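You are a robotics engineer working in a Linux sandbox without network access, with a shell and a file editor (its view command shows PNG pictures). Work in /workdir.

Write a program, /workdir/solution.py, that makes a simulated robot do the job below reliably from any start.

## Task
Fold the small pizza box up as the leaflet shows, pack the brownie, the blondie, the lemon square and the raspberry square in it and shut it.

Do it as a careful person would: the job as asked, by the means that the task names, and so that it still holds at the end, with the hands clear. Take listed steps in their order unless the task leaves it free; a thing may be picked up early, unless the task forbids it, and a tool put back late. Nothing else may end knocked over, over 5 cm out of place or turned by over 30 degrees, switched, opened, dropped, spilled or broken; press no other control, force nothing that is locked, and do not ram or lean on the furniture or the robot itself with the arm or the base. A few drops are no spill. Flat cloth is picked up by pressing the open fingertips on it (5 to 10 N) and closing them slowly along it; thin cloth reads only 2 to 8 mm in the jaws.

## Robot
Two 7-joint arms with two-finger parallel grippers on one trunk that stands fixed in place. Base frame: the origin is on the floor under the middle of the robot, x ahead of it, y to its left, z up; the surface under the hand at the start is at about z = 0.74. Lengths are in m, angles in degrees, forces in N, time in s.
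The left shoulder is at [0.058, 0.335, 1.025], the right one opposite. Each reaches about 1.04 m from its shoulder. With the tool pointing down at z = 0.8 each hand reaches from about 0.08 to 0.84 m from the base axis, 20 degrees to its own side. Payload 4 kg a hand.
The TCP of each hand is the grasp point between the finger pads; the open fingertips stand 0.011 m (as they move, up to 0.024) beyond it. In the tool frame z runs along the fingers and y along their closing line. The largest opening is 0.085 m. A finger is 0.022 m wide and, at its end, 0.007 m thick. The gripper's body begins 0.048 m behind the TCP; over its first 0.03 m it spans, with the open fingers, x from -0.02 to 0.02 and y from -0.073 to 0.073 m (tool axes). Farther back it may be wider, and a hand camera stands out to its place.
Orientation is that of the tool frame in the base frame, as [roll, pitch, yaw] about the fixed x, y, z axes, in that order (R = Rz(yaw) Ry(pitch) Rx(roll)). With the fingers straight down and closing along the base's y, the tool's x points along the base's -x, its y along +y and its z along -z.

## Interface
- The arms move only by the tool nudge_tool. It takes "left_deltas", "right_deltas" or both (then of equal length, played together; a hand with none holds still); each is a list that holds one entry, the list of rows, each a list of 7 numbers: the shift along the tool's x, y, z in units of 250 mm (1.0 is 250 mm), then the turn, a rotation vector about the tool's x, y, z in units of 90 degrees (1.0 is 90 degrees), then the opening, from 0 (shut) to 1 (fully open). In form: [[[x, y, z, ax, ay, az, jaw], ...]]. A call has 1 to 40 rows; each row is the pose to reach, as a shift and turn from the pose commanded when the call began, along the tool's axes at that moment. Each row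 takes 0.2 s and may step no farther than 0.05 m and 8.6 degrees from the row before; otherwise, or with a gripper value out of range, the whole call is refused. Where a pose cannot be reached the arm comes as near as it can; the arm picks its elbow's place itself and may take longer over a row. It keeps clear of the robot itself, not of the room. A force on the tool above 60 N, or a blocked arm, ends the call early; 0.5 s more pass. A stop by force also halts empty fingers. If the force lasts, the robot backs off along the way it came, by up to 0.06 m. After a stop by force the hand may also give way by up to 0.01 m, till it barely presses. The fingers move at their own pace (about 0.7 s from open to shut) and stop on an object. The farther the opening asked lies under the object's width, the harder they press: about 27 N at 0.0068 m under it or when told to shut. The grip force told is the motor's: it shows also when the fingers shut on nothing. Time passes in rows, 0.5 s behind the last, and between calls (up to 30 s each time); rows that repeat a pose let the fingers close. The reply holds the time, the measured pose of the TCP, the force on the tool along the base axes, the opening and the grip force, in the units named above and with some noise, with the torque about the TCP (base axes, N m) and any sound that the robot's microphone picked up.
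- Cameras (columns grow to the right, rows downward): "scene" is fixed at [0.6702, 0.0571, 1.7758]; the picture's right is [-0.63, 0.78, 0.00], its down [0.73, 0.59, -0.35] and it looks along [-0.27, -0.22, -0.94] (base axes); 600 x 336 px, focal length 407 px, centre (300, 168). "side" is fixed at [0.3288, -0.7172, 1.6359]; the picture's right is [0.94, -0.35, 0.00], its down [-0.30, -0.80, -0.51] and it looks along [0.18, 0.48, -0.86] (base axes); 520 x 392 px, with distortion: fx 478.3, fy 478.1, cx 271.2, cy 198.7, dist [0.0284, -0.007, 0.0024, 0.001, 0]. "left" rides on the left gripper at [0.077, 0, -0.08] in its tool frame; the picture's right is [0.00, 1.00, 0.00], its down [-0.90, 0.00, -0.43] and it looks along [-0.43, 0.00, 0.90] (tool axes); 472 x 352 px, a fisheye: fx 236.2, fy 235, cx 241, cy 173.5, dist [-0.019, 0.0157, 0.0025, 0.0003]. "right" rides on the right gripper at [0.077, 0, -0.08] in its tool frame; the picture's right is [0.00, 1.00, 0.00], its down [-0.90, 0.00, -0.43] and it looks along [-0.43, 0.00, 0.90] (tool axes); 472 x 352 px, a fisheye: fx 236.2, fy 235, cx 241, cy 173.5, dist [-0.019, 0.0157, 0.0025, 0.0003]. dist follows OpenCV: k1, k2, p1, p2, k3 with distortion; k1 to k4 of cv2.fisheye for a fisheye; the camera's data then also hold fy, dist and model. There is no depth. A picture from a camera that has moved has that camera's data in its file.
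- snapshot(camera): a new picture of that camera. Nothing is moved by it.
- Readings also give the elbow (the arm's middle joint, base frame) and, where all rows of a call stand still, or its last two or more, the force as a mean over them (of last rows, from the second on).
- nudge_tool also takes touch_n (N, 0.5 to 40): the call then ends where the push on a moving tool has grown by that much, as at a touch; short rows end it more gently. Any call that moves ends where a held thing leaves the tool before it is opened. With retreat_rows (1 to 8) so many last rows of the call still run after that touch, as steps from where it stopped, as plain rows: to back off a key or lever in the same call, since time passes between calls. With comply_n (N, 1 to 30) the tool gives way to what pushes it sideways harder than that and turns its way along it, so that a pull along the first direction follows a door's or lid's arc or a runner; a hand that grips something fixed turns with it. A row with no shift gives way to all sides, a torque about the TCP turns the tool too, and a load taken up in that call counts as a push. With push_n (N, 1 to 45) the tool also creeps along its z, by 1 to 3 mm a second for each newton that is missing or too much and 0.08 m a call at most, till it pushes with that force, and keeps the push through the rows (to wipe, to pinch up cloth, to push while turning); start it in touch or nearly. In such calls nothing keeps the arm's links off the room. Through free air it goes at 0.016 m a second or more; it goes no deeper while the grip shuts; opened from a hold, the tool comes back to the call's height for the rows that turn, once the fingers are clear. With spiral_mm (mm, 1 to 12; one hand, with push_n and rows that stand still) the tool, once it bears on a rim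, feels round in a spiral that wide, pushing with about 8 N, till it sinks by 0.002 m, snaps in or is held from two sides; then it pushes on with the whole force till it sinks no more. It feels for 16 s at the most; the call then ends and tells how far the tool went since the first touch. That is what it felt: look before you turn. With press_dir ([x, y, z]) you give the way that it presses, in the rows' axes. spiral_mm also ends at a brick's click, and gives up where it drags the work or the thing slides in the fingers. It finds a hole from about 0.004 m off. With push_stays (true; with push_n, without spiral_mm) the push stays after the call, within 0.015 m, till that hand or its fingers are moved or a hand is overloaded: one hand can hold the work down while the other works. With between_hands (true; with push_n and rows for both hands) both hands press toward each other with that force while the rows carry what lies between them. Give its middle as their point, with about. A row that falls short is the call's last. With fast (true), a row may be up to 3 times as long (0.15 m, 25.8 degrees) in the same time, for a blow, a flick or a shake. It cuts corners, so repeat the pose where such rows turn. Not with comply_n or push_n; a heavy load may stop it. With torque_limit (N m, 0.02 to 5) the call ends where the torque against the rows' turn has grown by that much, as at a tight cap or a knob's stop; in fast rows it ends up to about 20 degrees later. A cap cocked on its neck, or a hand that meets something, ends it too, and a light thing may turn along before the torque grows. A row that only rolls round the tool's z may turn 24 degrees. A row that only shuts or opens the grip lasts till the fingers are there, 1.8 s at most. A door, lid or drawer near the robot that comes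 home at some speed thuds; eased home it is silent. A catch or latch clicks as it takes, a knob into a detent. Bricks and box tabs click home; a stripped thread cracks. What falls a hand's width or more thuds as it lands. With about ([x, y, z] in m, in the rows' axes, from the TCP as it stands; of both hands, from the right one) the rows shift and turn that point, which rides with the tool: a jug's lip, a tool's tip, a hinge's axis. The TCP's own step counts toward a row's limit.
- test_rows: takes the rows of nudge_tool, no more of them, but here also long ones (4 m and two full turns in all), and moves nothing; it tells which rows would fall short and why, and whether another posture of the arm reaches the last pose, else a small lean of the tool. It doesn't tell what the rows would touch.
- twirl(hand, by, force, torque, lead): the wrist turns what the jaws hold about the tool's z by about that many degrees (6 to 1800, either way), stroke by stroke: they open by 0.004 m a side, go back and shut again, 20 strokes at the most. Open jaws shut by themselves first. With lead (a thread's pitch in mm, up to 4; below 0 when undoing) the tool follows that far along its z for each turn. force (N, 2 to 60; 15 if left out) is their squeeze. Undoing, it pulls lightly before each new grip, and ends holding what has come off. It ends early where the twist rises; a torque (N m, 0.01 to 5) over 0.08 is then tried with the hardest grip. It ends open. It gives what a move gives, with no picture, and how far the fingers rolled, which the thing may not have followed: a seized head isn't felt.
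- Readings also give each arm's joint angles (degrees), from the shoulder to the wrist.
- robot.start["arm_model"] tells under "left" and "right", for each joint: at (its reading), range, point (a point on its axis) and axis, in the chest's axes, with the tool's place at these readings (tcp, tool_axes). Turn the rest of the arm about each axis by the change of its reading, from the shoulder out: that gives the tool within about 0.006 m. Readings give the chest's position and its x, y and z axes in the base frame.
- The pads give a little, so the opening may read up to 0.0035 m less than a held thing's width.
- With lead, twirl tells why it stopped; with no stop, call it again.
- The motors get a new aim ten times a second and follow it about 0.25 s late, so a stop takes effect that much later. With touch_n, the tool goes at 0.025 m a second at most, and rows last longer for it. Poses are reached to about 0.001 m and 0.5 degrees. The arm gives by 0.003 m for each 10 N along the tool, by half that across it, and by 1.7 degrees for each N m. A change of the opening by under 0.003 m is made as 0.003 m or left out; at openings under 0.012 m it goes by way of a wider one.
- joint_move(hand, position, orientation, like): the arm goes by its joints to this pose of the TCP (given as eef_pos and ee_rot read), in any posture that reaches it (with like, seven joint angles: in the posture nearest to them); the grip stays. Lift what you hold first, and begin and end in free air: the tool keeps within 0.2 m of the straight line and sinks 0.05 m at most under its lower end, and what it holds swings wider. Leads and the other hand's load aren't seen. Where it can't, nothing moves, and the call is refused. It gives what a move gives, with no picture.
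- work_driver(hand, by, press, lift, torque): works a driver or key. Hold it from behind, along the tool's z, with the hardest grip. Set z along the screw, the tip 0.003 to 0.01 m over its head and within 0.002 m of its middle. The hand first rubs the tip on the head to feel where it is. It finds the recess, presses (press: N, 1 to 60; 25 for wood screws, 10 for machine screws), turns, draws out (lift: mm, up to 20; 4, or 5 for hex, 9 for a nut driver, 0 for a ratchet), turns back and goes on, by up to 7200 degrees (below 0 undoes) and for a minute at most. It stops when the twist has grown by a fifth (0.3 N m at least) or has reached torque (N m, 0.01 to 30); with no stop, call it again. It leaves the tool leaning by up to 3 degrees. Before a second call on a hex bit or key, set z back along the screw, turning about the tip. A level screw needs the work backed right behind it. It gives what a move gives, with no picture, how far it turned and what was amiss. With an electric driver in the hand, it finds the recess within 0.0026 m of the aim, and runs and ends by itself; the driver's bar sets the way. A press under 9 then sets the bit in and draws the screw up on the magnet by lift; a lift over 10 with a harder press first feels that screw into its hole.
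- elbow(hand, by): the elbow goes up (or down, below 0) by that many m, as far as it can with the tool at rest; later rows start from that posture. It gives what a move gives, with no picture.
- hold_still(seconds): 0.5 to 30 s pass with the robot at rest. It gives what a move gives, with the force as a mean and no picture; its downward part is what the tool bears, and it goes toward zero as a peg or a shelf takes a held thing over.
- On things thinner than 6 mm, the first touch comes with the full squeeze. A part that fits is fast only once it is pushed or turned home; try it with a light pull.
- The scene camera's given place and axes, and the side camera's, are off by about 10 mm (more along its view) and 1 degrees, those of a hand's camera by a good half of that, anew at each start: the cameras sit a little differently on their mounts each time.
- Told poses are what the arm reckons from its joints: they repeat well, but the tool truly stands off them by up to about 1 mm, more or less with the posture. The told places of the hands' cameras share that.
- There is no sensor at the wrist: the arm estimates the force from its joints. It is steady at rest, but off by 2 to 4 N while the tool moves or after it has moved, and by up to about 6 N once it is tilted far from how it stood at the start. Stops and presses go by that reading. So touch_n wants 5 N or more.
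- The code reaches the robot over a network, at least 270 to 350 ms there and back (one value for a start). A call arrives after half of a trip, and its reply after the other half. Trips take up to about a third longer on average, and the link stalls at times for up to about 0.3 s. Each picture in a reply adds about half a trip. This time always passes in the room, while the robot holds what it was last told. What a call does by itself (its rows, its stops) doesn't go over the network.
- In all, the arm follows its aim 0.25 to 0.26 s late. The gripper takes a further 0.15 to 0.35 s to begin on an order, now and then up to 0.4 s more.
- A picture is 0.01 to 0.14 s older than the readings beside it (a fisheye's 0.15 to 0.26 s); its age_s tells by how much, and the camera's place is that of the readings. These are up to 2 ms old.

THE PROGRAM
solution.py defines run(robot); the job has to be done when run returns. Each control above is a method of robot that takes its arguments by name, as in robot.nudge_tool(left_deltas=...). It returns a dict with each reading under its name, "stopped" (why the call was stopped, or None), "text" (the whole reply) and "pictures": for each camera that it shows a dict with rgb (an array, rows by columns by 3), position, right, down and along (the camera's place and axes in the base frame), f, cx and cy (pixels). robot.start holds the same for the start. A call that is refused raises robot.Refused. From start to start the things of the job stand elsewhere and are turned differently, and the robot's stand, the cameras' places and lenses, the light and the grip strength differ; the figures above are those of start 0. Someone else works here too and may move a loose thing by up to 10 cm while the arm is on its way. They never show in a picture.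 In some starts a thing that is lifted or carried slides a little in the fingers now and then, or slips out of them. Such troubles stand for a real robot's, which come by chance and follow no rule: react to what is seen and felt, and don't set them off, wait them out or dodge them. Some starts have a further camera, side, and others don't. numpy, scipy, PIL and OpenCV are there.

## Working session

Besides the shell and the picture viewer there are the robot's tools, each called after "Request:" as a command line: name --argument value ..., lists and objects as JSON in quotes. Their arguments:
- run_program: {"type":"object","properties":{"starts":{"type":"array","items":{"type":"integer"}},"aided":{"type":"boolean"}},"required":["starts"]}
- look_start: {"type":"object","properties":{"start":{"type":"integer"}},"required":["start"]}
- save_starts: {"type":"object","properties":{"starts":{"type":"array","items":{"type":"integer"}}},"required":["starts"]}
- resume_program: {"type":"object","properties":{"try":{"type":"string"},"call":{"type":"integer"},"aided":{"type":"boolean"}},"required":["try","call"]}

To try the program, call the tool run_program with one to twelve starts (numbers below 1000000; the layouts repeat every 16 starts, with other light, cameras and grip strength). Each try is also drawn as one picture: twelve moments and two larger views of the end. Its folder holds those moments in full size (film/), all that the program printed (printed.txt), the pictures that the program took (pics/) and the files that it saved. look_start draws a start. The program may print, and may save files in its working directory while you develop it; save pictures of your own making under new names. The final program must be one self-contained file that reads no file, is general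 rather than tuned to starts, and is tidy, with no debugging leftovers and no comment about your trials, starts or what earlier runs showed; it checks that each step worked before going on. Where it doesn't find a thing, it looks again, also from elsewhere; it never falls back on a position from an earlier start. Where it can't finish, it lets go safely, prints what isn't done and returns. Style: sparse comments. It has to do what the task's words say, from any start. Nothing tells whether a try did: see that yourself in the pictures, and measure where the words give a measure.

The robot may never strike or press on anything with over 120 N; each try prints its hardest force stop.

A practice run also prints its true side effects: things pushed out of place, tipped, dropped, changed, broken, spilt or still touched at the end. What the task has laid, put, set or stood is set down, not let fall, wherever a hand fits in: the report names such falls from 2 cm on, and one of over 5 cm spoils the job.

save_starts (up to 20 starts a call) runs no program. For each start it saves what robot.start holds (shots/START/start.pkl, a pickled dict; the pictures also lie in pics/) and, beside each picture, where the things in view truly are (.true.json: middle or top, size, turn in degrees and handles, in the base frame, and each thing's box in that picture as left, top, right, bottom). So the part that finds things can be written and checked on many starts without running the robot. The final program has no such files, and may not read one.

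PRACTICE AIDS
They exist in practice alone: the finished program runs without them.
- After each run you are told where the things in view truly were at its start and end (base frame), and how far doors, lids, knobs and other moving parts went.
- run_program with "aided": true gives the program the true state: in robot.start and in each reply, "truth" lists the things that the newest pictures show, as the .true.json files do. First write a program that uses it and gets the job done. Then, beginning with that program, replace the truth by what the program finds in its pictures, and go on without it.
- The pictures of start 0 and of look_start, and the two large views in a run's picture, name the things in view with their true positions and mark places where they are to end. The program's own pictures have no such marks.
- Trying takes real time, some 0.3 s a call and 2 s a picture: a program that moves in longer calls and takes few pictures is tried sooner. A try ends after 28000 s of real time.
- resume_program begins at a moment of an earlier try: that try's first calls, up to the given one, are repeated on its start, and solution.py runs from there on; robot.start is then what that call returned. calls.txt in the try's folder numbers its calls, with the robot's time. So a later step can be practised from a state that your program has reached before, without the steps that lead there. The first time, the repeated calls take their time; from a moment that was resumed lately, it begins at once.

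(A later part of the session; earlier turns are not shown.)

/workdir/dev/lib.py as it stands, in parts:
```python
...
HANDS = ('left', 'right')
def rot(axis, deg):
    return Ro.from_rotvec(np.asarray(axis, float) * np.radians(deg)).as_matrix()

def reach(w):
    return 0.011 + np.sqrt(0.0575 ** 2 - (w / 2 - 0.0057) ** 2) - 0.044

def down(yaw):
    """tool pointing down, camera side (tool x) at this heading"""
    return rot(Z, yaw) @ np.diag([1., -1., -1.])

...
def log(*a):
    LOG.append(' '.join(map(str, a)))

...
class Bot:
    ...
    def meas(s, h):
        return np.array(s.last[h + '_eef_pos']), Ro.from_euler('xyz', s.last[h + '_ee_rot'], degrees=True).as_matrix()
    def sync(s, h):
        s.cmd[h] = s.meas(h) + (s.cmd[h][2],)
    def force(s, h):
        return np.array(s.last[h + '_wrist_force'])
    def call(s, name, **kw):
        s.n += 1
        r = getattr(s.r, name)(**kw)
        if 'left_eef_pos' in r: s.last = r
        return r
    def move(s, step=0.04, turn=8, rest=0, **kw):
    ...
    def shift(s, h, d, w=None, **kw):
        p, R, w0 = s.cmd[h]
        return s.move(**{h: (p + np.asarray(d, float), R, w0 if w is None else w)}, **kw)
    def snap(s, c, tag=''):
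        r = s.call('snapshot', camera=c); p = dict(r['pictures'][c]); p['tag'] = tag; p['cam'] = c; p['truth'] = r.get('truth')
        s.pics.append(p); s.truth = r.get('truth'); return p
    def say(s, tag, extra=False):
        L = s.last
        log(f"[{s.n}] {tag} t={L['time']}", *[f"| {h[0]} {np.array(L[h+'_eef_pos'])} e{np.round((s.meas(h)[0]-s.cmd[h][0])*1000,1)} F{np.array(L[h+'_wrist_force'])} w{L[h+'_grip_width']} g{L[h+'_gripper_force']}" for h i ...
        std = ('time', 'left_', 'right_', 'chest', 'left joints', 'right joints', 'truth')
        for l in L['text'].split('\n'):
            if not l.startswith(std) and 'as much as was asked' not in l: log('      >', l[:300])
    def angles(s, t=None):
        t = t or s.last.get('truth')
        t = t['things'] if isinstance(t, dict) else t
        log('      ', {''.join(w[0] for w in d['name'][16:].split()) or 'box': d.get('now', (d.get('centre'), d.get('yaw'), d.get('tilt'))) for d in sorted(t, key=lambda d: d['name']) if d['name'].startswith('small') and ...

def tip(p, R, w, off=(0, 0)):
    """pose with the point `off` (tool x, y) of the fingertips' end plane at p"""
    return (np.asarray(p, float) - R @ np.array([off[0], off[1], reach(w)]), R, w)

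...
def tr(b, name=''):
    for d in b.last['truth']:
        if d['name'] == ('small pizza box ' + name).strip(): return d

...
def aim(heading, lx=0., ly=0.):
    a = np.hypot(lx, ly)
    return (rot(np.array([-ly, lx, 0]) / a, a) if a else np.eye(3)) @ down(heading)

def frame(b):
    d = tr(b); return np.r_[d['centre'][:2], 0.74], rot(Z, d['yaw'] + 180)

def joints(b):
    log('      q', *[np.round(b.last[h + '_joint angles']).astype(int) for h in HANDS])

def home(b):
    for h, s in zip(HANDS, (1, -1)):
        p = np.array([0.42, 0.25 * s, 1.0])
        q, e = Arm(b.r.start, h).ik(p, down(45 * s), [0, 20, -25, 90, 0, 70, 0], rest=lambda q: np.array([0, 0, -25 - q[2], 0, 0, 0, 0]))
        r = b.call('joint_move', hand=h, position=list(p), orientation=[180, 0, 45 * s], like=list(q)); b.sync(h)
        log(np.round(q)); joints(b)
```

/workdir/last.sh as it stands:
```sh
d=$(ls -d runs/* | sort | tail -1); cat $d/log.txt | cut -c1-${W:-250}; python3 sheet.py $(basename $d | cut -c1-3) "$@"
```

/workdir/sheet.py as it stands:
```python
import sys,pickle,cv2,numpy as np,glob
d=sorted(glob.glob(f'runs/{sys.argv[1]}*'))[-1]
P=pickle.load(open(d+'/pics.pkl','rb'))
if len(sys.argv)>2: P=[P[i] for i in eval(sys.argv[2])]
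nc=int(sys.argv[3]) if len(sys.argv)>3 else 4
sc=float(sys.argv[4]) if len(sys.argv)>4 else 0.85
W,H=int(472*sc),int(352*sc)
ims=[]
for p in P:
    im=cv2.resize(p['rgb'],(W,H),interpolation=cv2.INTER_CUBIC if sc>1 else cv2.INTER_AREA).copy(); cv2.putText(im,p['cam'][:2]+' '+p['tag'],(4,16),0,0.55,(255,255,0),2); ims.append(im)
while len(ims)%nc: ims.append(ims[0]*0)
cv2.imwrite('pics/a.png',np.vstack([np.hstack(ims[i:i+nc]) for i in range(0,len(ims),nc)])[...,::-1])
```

```bash
cd /workdir
cat > dev/e8.py <<'E'
def slide(b, goal, gyaw):
    c, B = frame(b); yaw = np.degrees(np.arctan2(B[1, 0], B[0, 0]))
    g = np.array([0, -0.117, 0]); w = 0.08
    a = c + B @ g; e = np.r_[goal, 0.74] + rot(Z, gyaw) @ g
    b.move(right=[tip(a + Z * 0.08, aim(yaw - 90), w), tip(a + Z * 0.012, aim(yaw - 90), w)])
    b.shift('right', -Z * 0.02, touch_n=5)
    b.shift('right', -Z * 0.006); b.say('press')
    z = b.cmd['right'][0][2]
    loops = int(np.ceil(abs(gyaw - yaw) / 18)); path = []
    for t in np.linspace(0, 1, 12 * loops + 1)[1:]:
        ph = 2 * np.pi * loops * t
        p = a + (e - a) * t + 0.015 * np.array([np.cos(ph) - 1, np.sin(ph), 0]); p[2] = z
        path.append((p, aim(yaw - 90 + (gyaw - yaw) * t), w))
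    b.move(right=path, step=0.012, rest=1); b.say('drag'); b.angles()
    b.shift('right', Z * 0.06); b.angles()

def main(b):
    b.show = ('right',)
    b.move(left=tip([0.4, 0.3, 0.95], aim(0), 0.0))
    slide(b, (0.41, -0.21), 0)
    c, B = frame(b); P = lambda x, y, z: c + B @ [x, y, z]
    Rh = B @ aim(45, -15, 20)
    b.move(right=[tip(P(0.15, 0, 0.1), B @ aim(-90), 0.0)] * 4); b.sync('right')
    b.move(left=tip(P(-0.02, 0.0, 0.1), Rh, 0.0)); b.sync('left'); joints(b)
    I = np.array([0.141, 0, 0])
    pose = lambda I, l=0: tip(P(*I), B @ aim(-90, l, 0), 0.0, (0, 0.007))
    b.move(left=tip(P(-0.02, 0, 0.015), Rh, 0.0), right=pose(I + Z * 0.01))
    b.shift('right', -Z * 0.02, touch_n=6)
    b.shift('left', -Z * 0.02, touch_n=6)
    b.show = HANDS
    b.shift('left', -Z * 0.012, rest=1); b.say('press')
    b.show = ('right',)
    p, R, _ = b.cmd['right']; I = B.T @ (p + R @ [0, 0.007, reach(0)] - c); log('I', I, R[:, 1])
    L = 0.05; Hh = np.array([0.0864, I[1], I[2]])
    arc = lambda a, l=0, pre=0.008: pose(Hh + (L - pre) * np.array([np.cos(np.radians(a)), 0, np.sin(np.radians(a))]), l)
    for k in range(3):
        b.move(right=[pose(I + Z * 0.0), pose(I - Z * 0.001), pose(Hh + X * (L - 0.008) - Z * 0.001)], step=0.003, rest=1); b.say('push'); b.angles()
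        if k == 0: b.snap('right', 'push')
        for a in (9, 18) + ((24, 32, 45, 60) if k else ()):
            b.move(right=[arc(a, 0)], step=0.005); b.say(f'arc {a}'); b.angles()
        if k == 0: b.call('hold_still', seconds=4); b.angles()
        if tr(b, 'left side')['now'] > 45: break
        b.move(right=[arc(a, 0, -0.02), pose(I + X * 0.01 + Z * 0.005)]); b.angles()
    b.snap('right', 'end'); b.snap('left', 'end'); b.snap('side', 'end')
E
cat dev/lib.py dev/e8.py > solution.py
```

```text
(no output)
```

Request:
resume_program --try "014_start0" --call 3 --aided true

```text
start 0: the program ran to its end; ended at 86 s after 37 calls; force stops 0; side effects: bake box is still touched; picture: runs/015_start0/film.png
truly, at the start (base frame, m): small pizza box middle [0.404, -0.208, 0.741], turned -162.0 degrees; brownie middle [0.428, 0.1, 0.762], turned 12.0 degrees; small pizza box inside top [0.404, -0.209, 0.743], turned -162.0 degrees; blondie middle [0.513, 0.114, 0.762], turned 5.0 degrees; lemon square middle [0.412, 0.199, 0.762], turned 7.0 degrees; raspberry square middle [0.497, 0.213, 0.762], turned 14.0 degrees; small pizza box left side middle [0.51, -0.172, 0.741], turned to 0.0 degrees (shut 90.0, open 0.0); small pizza box left back ear middle [0.547, -0.283, 0.741], turned to 0.0 degrees (shut 90.0, open 0.0); small pizza box back wall middle [0.441, -0.319, 0.741], turned to -0.0 degrees (shut 90.0, open 0.0); small pizza box left front ear middle [0.473, -0.061, 0.741], turned to -0.0 degrees (shut 90.0, open 0.0); small pizza box front wall middle [0.367, -0.096, 0.741], turned to -0.0 degrees (shut 90.0, open 0.0); pizza box leaflet middle [0.76, -0.247, 0.873], turned -80.0 degrees; small pizza box left lid wing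 middle [0.574, -0.396, 0.741], turned to 0.0 degrees (shut 90.0, open 0.0); small pizza box wall top middle [0.358, -0.069, 0.741], turned to -0.0 degrees (shut 90.0, open 0.0); small pizza box right side middle [0.297, -0.243, 0.741], turned to 0.0 degrees (shut 90.0, open 0.0); small pizza box lid middle [0.476, -0.425, 0.741], turned to 0.0 degrees (shut 90.0, open 0.0)
truly, at the end (base frame, m): small pizza box middle [0.402, -0.213, 0.741], turned -174.0 degrees; brownie middle [0.428, 0.1, 0.762], turned 12.0 degrees; small pizza box inside top [0.402, -0.215, 0.743], turned -174.0 degrees; blondie middle [0.513, 0.114, 0.762], turned 5.0 degrees; lemon square middle [0.412, 0.199, 0.762], turned 7.0 degrees; raspberry square middle [0.497, 0.213, 0.762], turned 14.0 degrees; small pizza box left side middle [0.513, -0.201, 0.743], turned to 2.3 degrees (shut 90.0, open 0.0); small pizza box right side middle [0.29, -0.226, 0.742], turned to 0.0 degrees (shut 90.0, open 0.0); small pizza box front wall middle [0.389, -0.097, 0.742], turned to 0.0 degrees (shut 90.0, open 0.0); small pizza box left front ear middle [0.5, -0.084, 0.743], turned to -0.0 degrees (shut 90.0, open 0.0); small pizza box left back ear middle [0.526, -0.317, 0.743], turned to 0.0 degrees (shut 90.0, open 0.0); small pizza box back wall middle [0.415, -0.33, 0.741], turned to 0.0 degrees (shut 90.0, open 0.0); small pizza box right front ear middle [0.277, -0.109, 0.742], turned to 0.0 degrees (shut 90.0, open 0.0); small pizza box wall top middle [0.386, -0.068, 0.742], turned to 0.0 degrees (shut 90.0, open 0.0); small pizza box right back ear middle [0.303, -0.342, 0.742], turned to 0.1 degrees (shut 90.0, open 0.0); small pizza box inner wall middle [0.382, -0.04, 0.742], turned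 to -0.0 degrees (shut 90.0, open 0.0)
truly, parts that move: small pizza box left side turns from 90 (shut) to 0 (open) degrees: 0 at the start, 0 to 15.9 on the way, 2.3 at the end; small pizza box left back ear turns from 90 (shut) to 0 (open) degrees: 0 at the start, 0 to 0 on the way, 0 at the end; small pizza box back wall turns from 90 (shut) to 0 (open) degrees: -0 at the start, -0 to -0 on the way, 0 at the end; small pizza box left front ear turns from 90 (shut) to 0 (open) degrees: -0 at the start, -0 to -0 on the way, -0 at the end; small pizza box front wall turns from 90 (shut) to 0 (open) degrees: -0 at the start, -0 to -0 on the way, 0 at the end; small pizza box left lid wing turns from 90 (shut) to 0 (open) degrees: 0 at the start, 0 to 0 on the way, 0 at the end; small pizza box wall top turns from 90 (shut) to 0 (open) degrees: -0 at the start, -0 to -0 on the way, 0 at the end; small pizza box right side turns from 90 (shut) to 0 (open) degrees: 0 at the start, 0 to 0 on the way, 0 at the end
```

```bash
cd /workdir && sh last.sh
```

```text
[4] press t=31.8 | r [ 0.4398 -0.3188  0.7548] e[0.6 0.2 5. ] F[-1.6 -0.4 12.9] w0.0815 g6.1 
[5] drag t=35.7 | r [ 0.4101 -0.3291  0.7545] e[ 0.1 -2.1  4.7] F[-2.3 -4.9 13.4] w0.0824 g5.2 
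       {'box': ([0.403, -0.211, 0.742], -173.0, 0), 'rbe': 0.1}
       {'box': ([0.403, -0.21, 0.742], -174.0, 0), 'rbe': 0.1}
      q [  62   38   -1   94   17   24 -127] [  12   38   -6   88    4   54 -103]
[12] press t=49.7 | l [ 0.3763 -0.205   0.7654] e[ 0.1  0.  11.1] F[-4.9  6.9 18.7] w0.0 g15.3 | r [ 0.5513 -0.195   0.764 ] e[0.1 0.3 0.1] F[-0.6  0.4  0.9] w0.0 g14.1 
I [ 0.1419 -0.001  -0.0003] [-0.9943 -0.1063  0.    ]
[13] push t=52.1 | r [ 0.544  -0.1961  0.765 ] e[6.2 0.7 2.1] F[10.1  0.1 -1.4] w0.0 g13.8 
       {'box': ([0.403, -0.212, 0.741], -173.0, 0), 'ls': 1.1, 'rbe': 0.1}
[15] arc 9 t=53.7 | r [ 0.5434 -0.1962  0.7715] e[6.2 0.7 1. ] F[ 9.4  1.  -2. ] w0.0 g14.6 
       {'box': ([0.403, -0.212, 0.741], -173.0, 0), 'ls': 8.5, 'rbe': 0.1}
[16] arc 18 t=54.9 | r [ 0.5414 -0.1969  0.7775] e[5.7 0.1 0.6] F[10.3  0.6 -4.6] w0.0 g13.8 
       {'box': ([0.402, -0.212, 0.741], -174.0, 0), 'ls': 15.0, 'rbe': 0.1}
       {'box': ([0.402, -0.212, 0.741], -174.0, 0), 'ls': 15.0, 'rbe': 0.1}
       {'box': ([0.402, -0.213, 0.741], -174.0, 0), 'rbe': 0.1}
[19] push t=64.0 | r [ 0.5434 -0.1954  0.7647] e[5.6 1.4 1.8] F[ 9.6  3.4 -0.1] w0.0 g13.9 
       {'box': ([0.402, -0.213, 0.741], -174.0, 0), 'ls': 0.8, 'rbe': 0.1}
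[20] arc 9 t=65.2 | r [ 0.5425 -0.1959  0.7714] e[5.3 1.  0.9] F[ 9.   1.5 -3.6] w0.0 g14.3 
       {'box': ([0.402, -0.213, 0.741], -174.0, 0), 'ls': 8.3, 'rbe': 0.1}
[21] arc 18 t=66.4 | r [ 0.5412 -0.196   0.778 ] e[5.5 1.  1.1] F[ 9.3  2.9 -3.2] w0.0 g14.0 
       {'box': ([0.402, -0.213, 0.741], -174.0, 0), 'ls': 14.9, 'rbe': 0.1}
[22] arc 24 t=67.4 | r [ 0.5336 -0.1972  0.7811] e[-0.5 -0.   0.1] F[-0.6  0.3  1.1] w0.0 g14.3 
       {'box': ([0.402, -0.213, 0.741], -174.0, 0), 'ls': 0.5, 'rbe': 0.1}
[23] arc 32 t=68.6 | r [ 0.5314 -0.1967  0.7865] e[-0.   0.8  0.3] F[-0.8  0.1 -0.9] w0.0 g13.6 
       {'box': ([0.402, -0.213, 0.741], -174.0, 0), 'ls': 0.5, 'rbe': 0.1}
[24] arc 45 t=69.8 | r [ 0.5256 -0.1978  0.7941] e[0.1 0.3 0.5] F[-0.9  1.2 -0.1] w0.0 g14.4 
       {'box': ([0.402, -0.213, 0.741], -174.0, 0), 'ls': 0.5, 'rbe': 0.1}
[25] arc 60 t=71.2 | r [ 0.5168 -0.1985  0.8005] e[-0.1  0.5  0.2] F[ 1.4  1.1 -0.4] w0.0 g14.3 
       {'box': ([0.402, -0.213, 0.741], -174.0, 0), 'ls': 0.5, 'rbe': 0.1}
       {'box': ([0.402, -0.213, 0.741], -174.0, 0), 'ls': 0.5, 'rbe': 0.1}
[27] push t=75.6 | r [ 0.5433 -0.1958  0.7652] e[5.5 1.  2.3] F[ 8.6  0.9 -0.7] w0.0 g14.4 
       {'box': ([0.402, -0.213, 0.741], -174.0, 0), 'ls': 1.7, 'rbe': 0.1}
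[28] arc 9 t=76.8 | r [ 0.5423 -0.1961  0.772 ] e[5.1 0.8 1.5] F[ 9.2  0.9 -1.6] w0.0 g14.3 
       {'box': ([0.402, -0.213, 0.741], -174.0, 0), 'ls': 9.8, 'rbe': 0.1}
[29] arc 18 t=78.0 | r [ 0.5412 -0.1962  0.7775] e[5.5 0.8 0.6] F[ 9.5  2.5 -2. ] w0.0 g13.4 
       {'box': ([0.402, -0.213, 0.741], -174.0, 0), 'ls': 15.9, 'rbe': 0.1}
[30] arc 24 t=79.0 | r [ 0.5338 -0.1966  0.7804] e[-0.3  0.6 -0.6] F[-0.8  1.4  0.9] w0.0 g14.2 
       {'box': ([0.402, -0.213, 0.741], -174.0, 0), 'ls': 2.3, 'rbe': 0.1}
[31] arc 32 t=80.2 | r [ 0.5319 -0.1966  0.7862] e[0.5 0.9 0. ] F[ 0.1  0.  -2.4] w0.0 g14.2 
       {'box': ([0.402, -0.213, 0.741], -174.0, 0), 'ls': 2.3, 'rbe': 0.1}
[32] arc 45 t=81.4 | r [ 0.5262 -0.1977  0.7942] e[0.7 0.4 0.6] F[-0.5  0.1 -1.2] w0.0 g14.3 
       {'box': ([0.402, -0.213, 0.741], -174.0, 0), 'ls': 2.3, 'rbe': 0.1}
[33] arc 60 t=82.8 | r [ 0.5173 -0.1985  0.8005] e[0.4 0.5 0.2] F[ 0.7 -0.5 -1.2] w0.0 g13.7 
       {'box': ([0.402, -0.213, 0.741], -174.0, 0), 'ls': 2.3, 'rbe': 0.1}
       {'box': ([0.402, -0.213, 0.741], -174.0, 0), 'ls': 2.3, 'rbe': 0.1}
```

```bash
cd /workdir
cat > dev/e9.py <<'E'
def main(b):
    b.show = ('right',)
    c, B = frame(b); P = lambda x, y, z: c + B @ [x, y, z]
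    p, R, _ = b.cmd['right']; I = B.T @ (p + R @ [0, 0.007, reach(0)] - c); log('I', I)
    L = 0.05; Hh = np.array([0.0864, I[1], I[2]])
    for dn, pre, follow in [(0.005, 0.008, 0), (0.005, 0.005, 0), (0.005, 0.008, 1), (0.008, 0.012, 0), (0.008, 0.012, 1), (0.005, 0.008, -0.5)]:
        log('variant', dn, pre, follow)
        pose = lambda I, l=0: tip(P(*I), B @ aim(-90, l, 0), 0.0, (0, 0.007))
        arc = lambda a, pre=pre: pose(Hh + (L - pre) * np.array([np.cos(np.radians(a)), 0, np.sin(np.radians(a))]), -follow * min(a, 25))
        b.move(right=[pose(I), pose(I - Z * dn), pose(Hh + X * (L - pre) - Z * dn)], step=0.003, rest=1); b.say('push'); b.angles()
        got = []
        for a in (10, 16, 20, 24, 30, 38, 50):
            b.move(right=[arc(a)], step=0.005); got.append((tr(b, 'left side')['now'], round(float(b.meas('right')[0][2] - p[2]) * 1000, 1), round(b.force('right')[0])))
            if got[-1][0] < a / 3: break
        log(got)
        if tr(b, 'left side')['now'] > 35: break
        b.move(right=[arc(a, -0.02), pose(I + X * 0.01 + Z * 0.005)]); b.angles()
E
cat dev/lib.py dev/e9.py > solution.py
```

```text
(no output)
```

Request:
resume_program --try "015_start0" --call 15 --aided true

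```text
start 0: the program ran to its end; ended at 83 s after 21 calls; force stops 0; side effects: bake box is still touched; bake box left side is still touched; picture: runs/016_start0/film.png
truly, at the start (base frame, m): small pizza box middle [0.404, -0.208, 0.741], turned -162.0 degrees; brownie middle [0.428, 0.1, 0.762], turned 12.0 degrees; small pizza box inside top [0.404, -0.209, 0.743], turned -162.0 degrees; blondie middle [0.513, 0.114, 0.762], turned 5.0 degrees; lemon square middle [0.412, 0.199, 0.762], turned 7.0 degrees; raspberry square middle [0.497, 0.213, 0.762], turned 14.0 degrees; small pizza box left side middle [0.51, -0.172, 0.741], turned to 0.0 degrees (shut 90.0, open 0.0); small pizza box left back ear middle [0.547, -0.283, 0.741], turned to 0.0 degrees (shut 90.0, open 0.0); small pizza box back wall middle [0.441, -0.319, 0.741], turned to -0.0 degrees (shut 90.0, open 0.0); small pizza box left front ear middle [0.473, -0.061, 0.741], turned to -0.0 degrees (shut 90.0, open 0.0); small pizza box front wall middle [0.367, -0.096, 0.741], turned to -0.0 degrees (shut 90.0, open 0.0); pizza box leaflet middle [0.76, -0.247, 0.873], turned -80.0 degrees; small pizza box left lid wing middle [0.574, -0.396, 0.741], turned to 0.0 degrees (shut 90.0, open 0.0); small pizza box wall top middle [0.358, -0.069, 0.741], turned to -0.0 degrees (shut 90.0, open 0.0); small pizza box right side middle [0.297, -0.243, 0.741], turned to 0.0 degrees (shut 90.0, open 0.0); small pizza box lid middle [0.476, -0.425, 0.741], turned to 0.0 degrees (shut 90.0, open 0.0)
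truly, at the end (base frame, m): small pizza box middle [0.4, -0.214, 0.741], turned -174.0 degrees; brownie middle [0.428, 0.1, 0.762], turned 12.0 degrees; small pizza box inside top [0.4, -0.216, 0.743], turned -174.0 degrees; blondie middle [0.513, 0.114, 0.762], turned 5.0 degrees; lemon square middle [0.412, 0.199, 0.762], turned 7.0 degrees; raspberry square middle [0.497, 0.213, 0.762], turned 14.0 degrees; small pizza box left side middle [0.506, -0.202, 0.758], turned to 38.9 degrees (shut 90.0, open 0.0); small pizza box right side middle [0.288, -0.226, 0.742], turned to 0.0 degrees (shut 90.0, open 0.0); small pizza box front wall middle [0.387, -0.097, 0.742], turned to 0.0 degrees (shut 90.0, open 0.0); small pizza box left front ear middle [0.493, -0.086, 0.758], turned to 0.0 degrees (shut 90.0, open 0.0); small pizza box left back ear middle [0.518, -0.319, 0.758], turned to 0.0 degrees (shut 90.0, open 0.0); small pizza box back wall middle [0.412, -0.33, 0.741], turned to 0.0 degrees (shut 90.0, open 0.0); small pizza box right front ear middle [0.276, -0.109, 0.742], turned to 0.0 degrees (shut 90.0, open 0.0); small pizza box wall top middle [0.384, -0.069, 0.742], turned to 0.0 degrees (shut 90.0, open 0.0); small pizza box right back ear middle [0.301, -0.342, 0.742], turned to 0.1 degrees (shut 90.0, open 0.0); small pizza box inner wall middle [0.381, -0.04, 0.742], turned to 0.0 degrees (shut 90.0, open 0.0)
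truly, parts that move: small pizza box left side turns from 90 (shut) to 0 (open) degrees: 0 at the start, 0 to 38.9 on the way, 38.9 at the end; small pizza box left back ear turns from 90 (shut) to 0 (open) degrees: 0 at the start, 0 to 0 on the way, 0 at the end; small pizza box back wall turns from 90 (shut) to 0 (open) degrees: -0 at the start, -0 to -0 on the way, 0 at the end; small pizza box left front ear turns from 90 (shut) to 0 (open) degrees: -0 at the start, -0 to -0 on the way, 0 at the end; small pizza box front wall turns from 90 (shut) to 0 (open) degrees: -0 at the start, -0 to -0 on the way, 0 at the end; small pizza box left lid wing turns from 90 (shut) to 0 (open) degrees: 0 at the start, 0 to 0 on the way, 0 at the end; small pizza box wall top turns from 90 (shut) to 0 (open) degrees: -0 at the start, -0 to -0 on the way, 0 at the end; small pizza box right side turns from 90 (shut) to 0 (open) degrees: 0 at the start, 0 to 0 on the way, 0 at the end
```

```bash
cd /workdir && sh last.sh 2>/dev/null
```

```text
I [ 0.141   0.0005 -0.0001]
variant 0.005 0.008 0
[1] push t=52.3 | r [ 0.5458 -0.1954  0.764 ] e[7.2 0.9 4.9] F[8.  1.2 3.7] w0.0 g14.1 
       {'box': ([0.404, -0.211, 0.741], -173.0, 0), 'rbe': 0.1}
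[(9.5, 8.1, 8), (13.4, 12.0, 8), (-0.0, 14.3, -1)]
       {'box': ([0.403, -0.212, 0.741], -174.0, 0), 'rbe': 0.1}
variant 0.005 0.005 0
[6] push t=60.0 | r [ 0.546  -0.1954  0.7638] e[4.4 0.6 4.7] F[5.4 0.4 5.9] w0.0 g13.8 
       {'box': ([0.403, -0.212, 0.741], -174.0, 0), 'rbe': 0.1}
[(8.4, 7.6, 5), (0.0, 12.4, 0)]
       {'box': ([0.403, -0.212, 0.741], -174.0, 0), 'rbe': 0.1}
variant 0.005 0.008 1
[10] push t=66.8 | r [ 0.5448 -0.1955  0.7638] e[6.2 0.8 4.7] F[6.6 3.7 4.6] w0.0 g14.2 
       {'box': ([0.403, -0.212, 0.741], -174.0, 0), 'rbe': 0.1}
[(10.1, 9.6, 8), (-0.0, 12.5, -1)]
       {'box': ([0.402, -0.213, 0.741], -174.0, 0), 'rbe': 0.1}
variant 0.008 0.012 0
[14] push t=74.5 | r [ 0.5439 -0.1962  0.764 ] e[9.3 0.5 7.9] F[ 9.8 -0.7  7.8] w0.0 g14.6 
       {'box': ([0.402, -0.213, 0.741], -174.0, 0), 'rbe': 0.1}
[(9.2, 8.1, 9), (13.1, 11.3, 9), (15.8, 13.7, 10), (19.2, 16.5, 11), (23.3, 20.6, 11), (30.0, 26.1, 11), (38.9, 32.3, 12)]
```

```bash
cd /workdir
cat > dev/steps.py <<'E'

cosd = lambda a: np.cos(np.radians(a))
sind = lambda a: np.sin(np.radians(a))
SIDE, EAR, WALL, RISE = 0.0864, 0.088, 0.0915, 0.051
OTHER = {'left': 'right', 'right': 'left'}
SIGN = {'left': 1, 'right': -1}
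NAMES = {'far': 'left side', 'near': 'right side'}

class Job:
    def __init__(s, b):
        s.b = b; s.table = 0.74; s.locate()
    def locate(s):
        t = tr(s.b)
        if t: s.c, s.B = frame(s.b); s.yaw = np.degrees(np.arctan2(s.B[1, 0], s.B[0, 0]))
    def pose(s, p, heading, lean=(0, 0), w=0.0, off=(0, 0)):
        return tip(s.c + s.B @ np.asarray(p, float), s.B @ aim(heading, *lean), w, off)
    def where(s, h, off=(0, 0)):
        p, R = s.b.meas(h)
        return s.B.T @ (p + R @ np.array([*off, reach(s.b.cmd[h][2])]) - s.c)
    def lag(s, h):
        return s.B.T @ (s.b.meas(h)[0] - s.b.cmd[h][0])
    def travel(s, h, goal, z=0.11):
        p, R, w = s.b.cmd[h]; q, S, v = goal
        top = s.table + z + 0.024
        path = [(np.r_[p[:2], max(p[2], top)], R, w)]
        h0, h1 = (unwrap(h, M) for M in (R, S))
        a, e = path[0][0], np.r_[q[:2], max(q[2], top)]
        if abs(h1 - h0) > 150: path.append(((a + e) / 2, down((h0 + h1) / 2), v))
        s.b.move(**{h: path + [(e, S, v), goal]}); s.b.sync(h)
    def park(s, h):
        s.travel(h, tip([0.4, -0.2 + 0.3 * SIGN[h], s.table + 0.2], down(45 * SIGN[h]), 0.0))
    def hold(s, h, x, y, heading, lean, depth=0.018):
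        s.travel(h, s.pose((x, y, 0.02), heading, lean))
        s.b.move(**{h: s.pose((x, y, 0.005 - depth), heading, lean)}, step=0.005); s.b.show = (h,); s.b.say('hold'); joints(s.b)
        s.locate()
    def slide(s, goal, gyaw):
        b = s.b
        for i in range(4):
            s.locate()
            if np.linalg.norm(s.c[:2] - goal) < 0.012 and abs(s.yaw - gyaw) < 4: return
            g = np.array([0, -0.117, 0]); w = 0.08; turn = (gyaw - s.yaw) * 1.3
            a = s.c + s.B @ g; e = np.r_[goal, s.table] + rot(Z, gyaw) @ g
            s.travel('right', tip(a + Z * 0.015, down(s.yaw - 90), w), 0.05)
            b.move(right=tip(a - Z * 0.004, down(s.yaw - 90), w), step=0.005)
            loops = int(abs(turn) / 16 + 0.8); path = []
            for t in np.linspace(0, 1, 12 * loops + 2)[1:]:
                ph = 2 * np.pi * loops * t
                path.append(tip(a + (e - a) * t + [0.015 * (np.cos(ph) - 1), 0.015 * np.sin(ph), -0.004], down(s.yaw - 90 + turn * t), w))
            b.move(right=path, step=0.012)
            b.shift('right', Z * 0.03); b.angles()
    def fold(s, h, hinge, out, length, heading, over, wait=9, lean=(0, 0), name=None):
        b = s.b; b.show = (h,)
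        H, n = np.r_[hinge, 0.0], np.r_[out, 0.0]
        at = lambda r, z: s.pose(H + n * (r + 0.007) + Z * z, heading, lean)
        arc = lambda a, r: at(r * cosd(a), r * sind(a))
        s.travel(h, at(length + 0.005, 0.015))
        for pre in (0.016, 0.02, 0.024):
            r = length - pre
            b.move(**{h: [at(length + 0.005, -0.007), at(r, -0.007)] + [at((r + 0.002) * cosd(a), (length - 0.004) * sind(a) - 0.002) for a in (8, 16, 24, 32)]}, step=0.004, rest=12)
            held = s.lag(h) @ n > 0.004; b.say('lift'); b.angles()
            b.move(**{h: [at(length + 0.007, length * 0.4), at(length + 0.007, 0.003)]}, step=0.012); b.angles()
            if held: break
        r = length - 0.012
        path = [at(length + 0.004, -0.002), at(r, -0.002)] + [arc(a, r) for a in range(10, 91, 10)]
        b.move(**{h: path}, step=0.006); b.say('up'); b.angles()
        press = lambda a: at(r * cosd(a) + 0.0015 * sind(a), 0.0015 + r * sind(a) - 0.0015 * cosd(a))
        b.move(**{h: [press(a) for a in np.linspace(95, over + 4, 8)]}, step=0.008, rest=2)
        d = s.where(h) - H; got = np.degrees(np.arctan2(d[2] - 0.0015, d @ n - 0.007)) + np.degrees(0.0015 / r); b.say(f'over {got:.0f}'); b.angles()
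        b.move(**{h: press(2 * over + 4 - got)}); b.call('hold_still', seconds=wait); b.say('held'); b.angles()
        b.move(**{h: [press(a) for a in np.linspace(over, 60, 6)] + [at(r, 0.07)]}, step=0.015); b.angles()
    def ear(s, h, sx, sy, heading, over=152, lean=(0, 0), side=80):
        b = s.b; b.show = (h,); z = 0.022; r = 0.036
        H = np.array([sx * (SIDE + 0.035 / np.tan(np.radians(side))), sy * EAR, z])
        def at(a):
            d, t = np.array([-sx * sind(a), sy * cosd(a), 0]), np.array([-sx * cosd(a), -sy * sind(a), 0])
            return s.pose(H + r * d - t * (0.0015 + 0.01 * abs(t[0]) + 0.011 * abs(t[1])), heading, lean)
        s.travel(h, at(-25), 0.08)
        b.move(**{h: [at(a) for a in np.linspace(-10, 90, 8)]}, step=0.012); b.say('ear 90'); b.angles()
        b.move(**{h: [at(a) for a in np.linspace(100, over, 6)]}, step=0.012)
        b.call('hold_still', seconds=9); b.say('ear held'); b.angles()
        b.move(**{h: [at(a) for a in np.linspace(over, 70, 6)]}, step=0.015); b.shift(h, Z * 0.06); b.angles()

def unwrap(h, R):
    a = np.degrees(np.arctan2(R[1, 0], R[0, 0]))
    mid = -50 if h == 'left' else 20
    return (a - mid + 180) % 360 - 180 + mid

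def sides(j):
    j.hold('right', 0.04, 0, -90 + 60, (12, -24))
    j.fold('left', (-SIDE, 0), (-1, 0), 0.05, 90, 140)
    j.park('left'); j.park('right')
    j.hold('left', -0.035, 0, 45, (-12, 24))
    j.fold('right', (SIDE, 0), (1, 0), 0.05, -90, 140)

def ears(j):
    j.ear('right', 1, -1, -90)
    j.ear('right', -1, -1, -90, lean=(6, 0))
    j.park('right'); j.park('left')
    j.hold('right', 0, -0.02, 0, (0, -22))
    j.ear('left', -1, 1, 90)
    j.ear('left', 1, 1, 90)
    j.park('left')
E
cat > dev/e10.py <<'E'
def main(b):
    j = Job(b)
    j.park('left')
    j.slide(np.array([0.41, -0.2]), 0)
    sides(j); log('CALL', b.n)
    ears(j); log('CALL', b.n)
    b.snap('scene'); b.snap('left'); b.snap('right'); b.snap('side')
E
cat > mk.sh <<'E'
cat dev/lib.py dev/steps.py dev/$1.py > solution.py
E
sh mk.sh e10
```

```text
(no output)
```

Request:
resume_program --try "014_start0" --call 3 --aided true

```text
start 0: the program ran to its end; ended at 235 s after 68 calls; force stops 0; side effects: bake box is still touched; picture: runs/017_start0/film.png
truly, at the start (base frame, m): small pizza box middle [0.404, -0.208, 0.741], turned -162.0 degrees; brownie middle [0.428, 0.1, 0.762], turned 12.0 degrees; small pizza box inside top [0.404, -0.209, 0.743], turned -162.0 degrees; blondie middle [0.513, 0.114, 0.762], turned 5.0 degrees; lemon square middle [0.412, 0.199, 0.762], turned 7.0 degrees; raspberry square middle [0.497, 0.213, 0.762], turned 14.0 degrees; small pizza box left side middle [0.51, -0.172, 0.741], turned to 0.0 degrees (shut 90.0, open 0.0); small pizza box left back ear middle [0.547, -0.283, 0.741], turned to 0.0 degrees (shut 90.0, open 0.0); small pizza box back wall middle [0.441, -0.319, 0.741], turned to -0.0 degrees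 (shut 90.0, open 0.0); small pizza box left front ear middle [0.473, -0.061, 0.741], turned to -0.0 degrees (shut 90.0, open 0.0); small pizza box front wall middle [0.367, -0.096, 0.741], turned to -0.0 degrees (shut 90.0, open 0.0); pizza box leaflet middle [0.76, -0.247, 0.873], turned -80.0 degrees; small pizza box left lid wing middle [0.574, -0.396, 0.741], turned to 0.0 degrees (shut 90.0, open 0.0); small pizza box wall top middle [0.358, -0.069, 0.741], turned to -0.0 degrees (shut 90.0, open 0.0); small pizza box right side middle [0.297, -0.243, 0.741], turned to 0.0 degrees (shut 90.0, open 0.0); small pizza box lid middle [0.476, -0.425, 0.741], turned to 0.0 degrees (shut 90.0, open 0.0)
truly, at the end (base frame, m): small pizza box middle [0.409, -0.202, 0.741], turned -180.0 degrees; brownie middle [0.428, 0.1, 0.762], turned 12.0 degrees; small pizza box inside top [0.409, -0.204, 0.743], turned -180.0 degrees; blondie middle [0.513, 0.114, 0.762], turned 5.0 degrees; lemon square middle [0.412, 0.199, 0.762], turned 7.0 degrees; raspberry square middle [0.497, 0.213, 0.762], turned 14.0 degrees; small pizza box left back ear middle [0.477, -0.289, 0.775], turned to 91.3 degrees (shut 90.0, open 0.0); small pizza box back wall middle [0.41, -0.319, 0.741], turned to 0.0 degrees (shut 90.0, open 0.0); small pizza box right back ear middle [0.343, -0.292, 0.774], turned to 86.7 degrees (shut 90.0, open 0.0); small pizza box left side middle [0.504, -0.201, 0.766], turned to 72.1 degrees (shut 90.0, open 0.0); small pizza box right side middle [0.315, -0.203, 0.766], turned to 73.4 degrees (shut 90.0, open 0.0); small pizza box left front ear middle [0.475, -0.112, 0.775], turned to 87.4 degrees (shut 90.0, open 0.0); small pizza box right front ear middle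 [0.343, -0.114, 0.774], turned to 88.9 degrees (shut 90.0, open 0.0); small pizza box front wall middle [0.408, -0.085, 0.742], turned to 0.0 degrees (shut 90.0, open 0.0); small pizza box wall top middle [0.408, -0.056, 0.742], turned to 0.0 degrees (shut 90.0, open 0.0); small pizza box lid middle [0.411, -0.431, 0.741], turned to -0.0 degrees (shut 90.0, open 0.0)
truly, parts that move: small pizza box left side turns from 90 (shut) to 0 (open) degrees: 0 at the start, 0 to 134.6 on the way, 72.1 at the end; small pizza box left back ear turns from 90 (shut) to 0 (open) degrees: 0 at the start, -0.8 to 154.7 on the way, 91.3 at the end; small pizza box back wall turns from 90 (shut) to 0 (open) degrees: -0 at the start, -0 to -0 on the way, 0 at the end; small pizza box left front ear turns from 90 (shut) to 0 (open) degrees: -0 at the start, -0.8 to 147.4 on the way, 87.4 at the end; small pizza box front wall turns from 90 (shut) to 0 (open) degrees: -0 at the start, -0 to 0.1 on the way, 0 at the end; small pizza box left lid wing turns from 90 (shut) to 0 (open) degrees: 0 at the start, 0 to 0 on the way, 0 at the end; small pizza box wall top turns from 90 (shut) to 0 (open) degrees: -0 at the start, -0 to -0 on the way, 0 at the end; small pizza box right side turns from 90 (shut) to 0 (open) degrees: 0 at the start, 0 to 133.6 on the way, 73.4 at the end
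```

```bash
cd /workdir && sh last.sh 2>/dev/null
```

```text
       {'box': ([0.391, -0.193, 0.742], -165.0, 0)}
       {'box': ([0.396, -0.198, 0.742], -172.0, 0), 'rlw': 0.1}
       {'box': ([0.406, -0.2, 0.742], 180.0, 0), 'rlw': 0.1}
[15] hold t=56.4 | r [ 0.4498 -0.2098  0.7677] e[-1.1 -0.  19.1] F[-9.  -2.  46.1] w0.0 g17.1 
      q [ 13  21 -28 100  11  62 -90] [-20  50 -29 105  -4  40 -28]
[17] lift t=67.2 | l [ 0.2724 -0.201   0.7845] e[-9.7 -1.  -2.1] F[-12.1  -1.2  -0.4] w0.0 g15.9 
       {'box': ([0.41, -0.2, 0.741], 180.0, 0), 'lbe': 0.1, 'rs': 24.4}
       {'box': ([0.41, -0.2, 0.741], 180.0, 0), 'lbe': 0.1, 'rs': 8.0}
[19] up t=74.3 | l [ 0.3104 -0.2005  0.8021] e[-2.2 -0.5 -0.1] F[-3.8  1.8  1.6] w0.0 g15.6 
       {'box': ([0.411, -0.2, 0.741], 180.0, 0), 'lbe': 0.1, 'rs': 90.0}
[20] over 142 t=77.1 | l [ 0.342  -0.2005  0.7911] e[-0.5 -0.5  1.8] F[-1.5  1.2  3.9] w0.0 g16.0 
       {'box': ([0.411, -0.2, 0.741], 180.0, 0), 'lbe': 0.1, 'rs': 133.6}
[22] held t=87.9 | l [ 0.3421 -0.2004  0.7911] e[ 0.3 -0.4  1. ] F[-1.   1.1  3.2] w0.0 g15.2 
       {'box': ([0.411, -0.2, 0.741], 180.0, 0), 'lbe': 0.1, 'rs': 133.5}
       {'box': ([0.411, -0.2, 0.741], 180.0, 0), 'lbe': 0.1, 'rs': 79.1}
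[27] hold t=103.8 | l [ 0.367  -0.1918  0.7657] e[ 0.9 -1.6 17.1] F[-6.  10.8 28.9] w0.0 g14.8 
      q [  56   47   -4  104    7    2 -109] [-43  16 -20 105   6  60 -25]
[29] lift t=114.6 | r [ 0.5422 -0.2039  0.7895] e[ 7.3 -1.9  2.9] F[10.8 -1.4 -0.8] w0.0 g21.8 
       {'box': ([0.407, -0.204, 0.741], 180.0, 0), 'fw': 0.1, 'lbe': 0.1, 'ls': 30.1, 'rs': 72.5}
       {'box': ([0.407, -0.204, 0.741], 180.0, 0), 'fw': 0.1, 'lbe': 0.1, 'ls': 11.7, 'rs': 72.5}
[31] up t=121.6 | r [ 0.5065 -0.2027  0.806 ] e[ 2.1 -0.7  3.8] F[5.2 0.2 4.2] w0.0 g21.3 
       {'box': ([0.407, -0.204, 0.741], 180.0, 0), 'fw': 0.1, 'lbe': 0.1, 'ls': 91.5, 'rs': 72.5}
[32] over 140 t=124.4 | r [ 0.4752 -0.2025  0.7918] e[ 0.7 -0.5  2.5] F[3.2 1.  3.6] w0.0 g21.0 
       {'box': ([0.407, -0.204, 0.741], 180.0, 0), 'lbe': -0.1, 'lfe': -0.1, 'ls': 134.2, 'rs': 72.5}
[34] held t=135.2 | r [ 0.4751 -0.2026  0.7915] e[ 0.4 -0.6  2. ] F[3.2 0.7 3.3] w0.0 g21.5 
       {'box': ([0.407, -0.204, 0.741], 180.0, 0), 'lbe': -0.8, 'lfe': -0.8, 'ls': 134.6, 'rs': 72.5}
       {'box': ([0.407, -0.204, 0.741], 180.0, 0), 'lbe': -0.8, 'lfe': -0.8, 'ls': 79.8, 'rs': 72.5}
CALL 35
[37] ear 90 t=142.2 | r [ 0.4678 -0.3034  0.7865] e[ 0.2 -0.9  0.3] F[ 1.  -2.  -0.6] w0.0 g21.4 
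       {'box': ([0.408, -0.205, 0.741], 180.0, 0), 'lbe': 95.6, 'ls': 90.3, 'rs': 72.5}
[39] ear held t=154.2 | r [ 0.4732 -0.2656  0.787 ] e[ 0.2 -0.1  0.8] F[-2.4  1.   0.5] w0.0 g21.6 
       {'box': ([0.408, -0.205, 0.741], 180.0, 0), 'lbe': 153.7, 'lfe': -0.8, 'ls': 71.7, 'rs': 72.5}
       {'box': ([0.408, -0.205, 0.741], -180.0, 0), 'lbe': 91.4, 'ls': 71.7, 'rs': 72.5}
[43] ear 90 t=162.3 | r [ 0.3572 -0.3025  0.7863] e[0.2 0.  0.2] F[-1.6 -0.2 -0.6] w0.0 g21.4 
       {'box': ([0.408, -0.205, 0.741], -180.0, 0), 'lbe': 91.4, 'ls': 71.7, 'rbe': 95.5, 'rlw': 0.1, 'rs': 74.4}
[45] ear held t=174.2 | r [ 0.352  -0.2658  0.7865] e[ 0.5 -0.3  0.4] F[ 0.6 -1.4 -0.3] w0.0 g21.3 
       {'box': ([0.408, -0.205, 0.741], -180.0, 0), 'lbe': 91.4, 'lfe': -0.8, 'ls': 71.7, 'rbe': 146.2, 'rs': 72.3}
       {'box': ([0.409, -0.205, 0.741], -180.0, 0), 'lbe': 91.4, 'ls': 71.7, 'rbe': 86.8, 'rlw': 0.1, 'rs': 72.3}
[51] hold t=189.6 | r [ 0.4112 -0.232   0.7652] e[ 0.2 -0.9 15.7] F[-6.9 -5.3 42.2] w0.0 g21.4 
      q [ 24  19 -13 100   5  62 -83] [-33  49 -44 124  30  19 -27]
[53] ear 90 t=195.0 | l [ 0.3519 -0.1007  0.7862] e[ 0.5  0.8 -0. ] F[0.7 1.8 1.9] w0.0 g16.1 
       {'box': ([0.408, -0.202, 0.741], -180.0, 0), 'lbe': 91.3, 'lfe': -0.8, 'ls': 71.7, 'rbe': 86.8, 'rfe': 88.4, 'rs': 90.3}
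[55] ear held t=206.8 | l [ 0.346  -0.1383  0.7861] e[-0.   0.2 -0.1] F[1.1 1.4 0.6] w0.0 g15.2 
       {'box': ([0.409, -0.202, 0.741], -180.0, 0), 'lbe': 91.3, 'lfe': -0.8, 'ls': 71.7, 'rbe': 86.8, 'rfe': 149.8, 'rs': 73.8}
       {'box': ([0.409, -0.202, 0.741], -180.0, 0), 'lbe': 91.3, 'lfe': -0.8, 'ls': 71.7, 'rbe': 86.7, 'rfe': 88.9, 'rs': 73.4}
[59] ear 90 t=215.0 | l [ 0.4633 -0.1004  0.7862] e[-1.3  1.1 -0. ] F[1.  0.6 1.1] w0.0 g17.1 
       {'box': ([0.409, -0.202, 0.741], -180.0, 0), 'lbe': 91.3, 'lfe': 89.2, 'ls': 88.9, 'rbe': 86.7, 'rfe': 88.9, 'rs': 73.4}
[61] ear held t=227.6 | l [ 0.4699 -0.1377  0.7861] e[-0.1  0.8 -0.1] F[-0.4  0.8  0. ] w0.0 g15.2 
       {'box': ([0.409, -0.202, 0.741], -180.0, 0), 'lbe': 91.3, 'lfe': 147.4, 'ls': 72.1, 'rbe': 86.7, 'rfe': 88.9, 'rs': 73.4}
       {'box': ([0.409, -0.202, 0.741], -180.0, 0), 'lbe': 91.3, 'lfe': 87.4, 'ls': 72.1, 'rbe': 86.7, 'rfe': 88.9, 'rs': 73.4}
CALL 64
```

```bash
cd /workdir
python3 sheet.py 017 "[0,1,2,3]" 2 1.5
```

```text
(no output)
```

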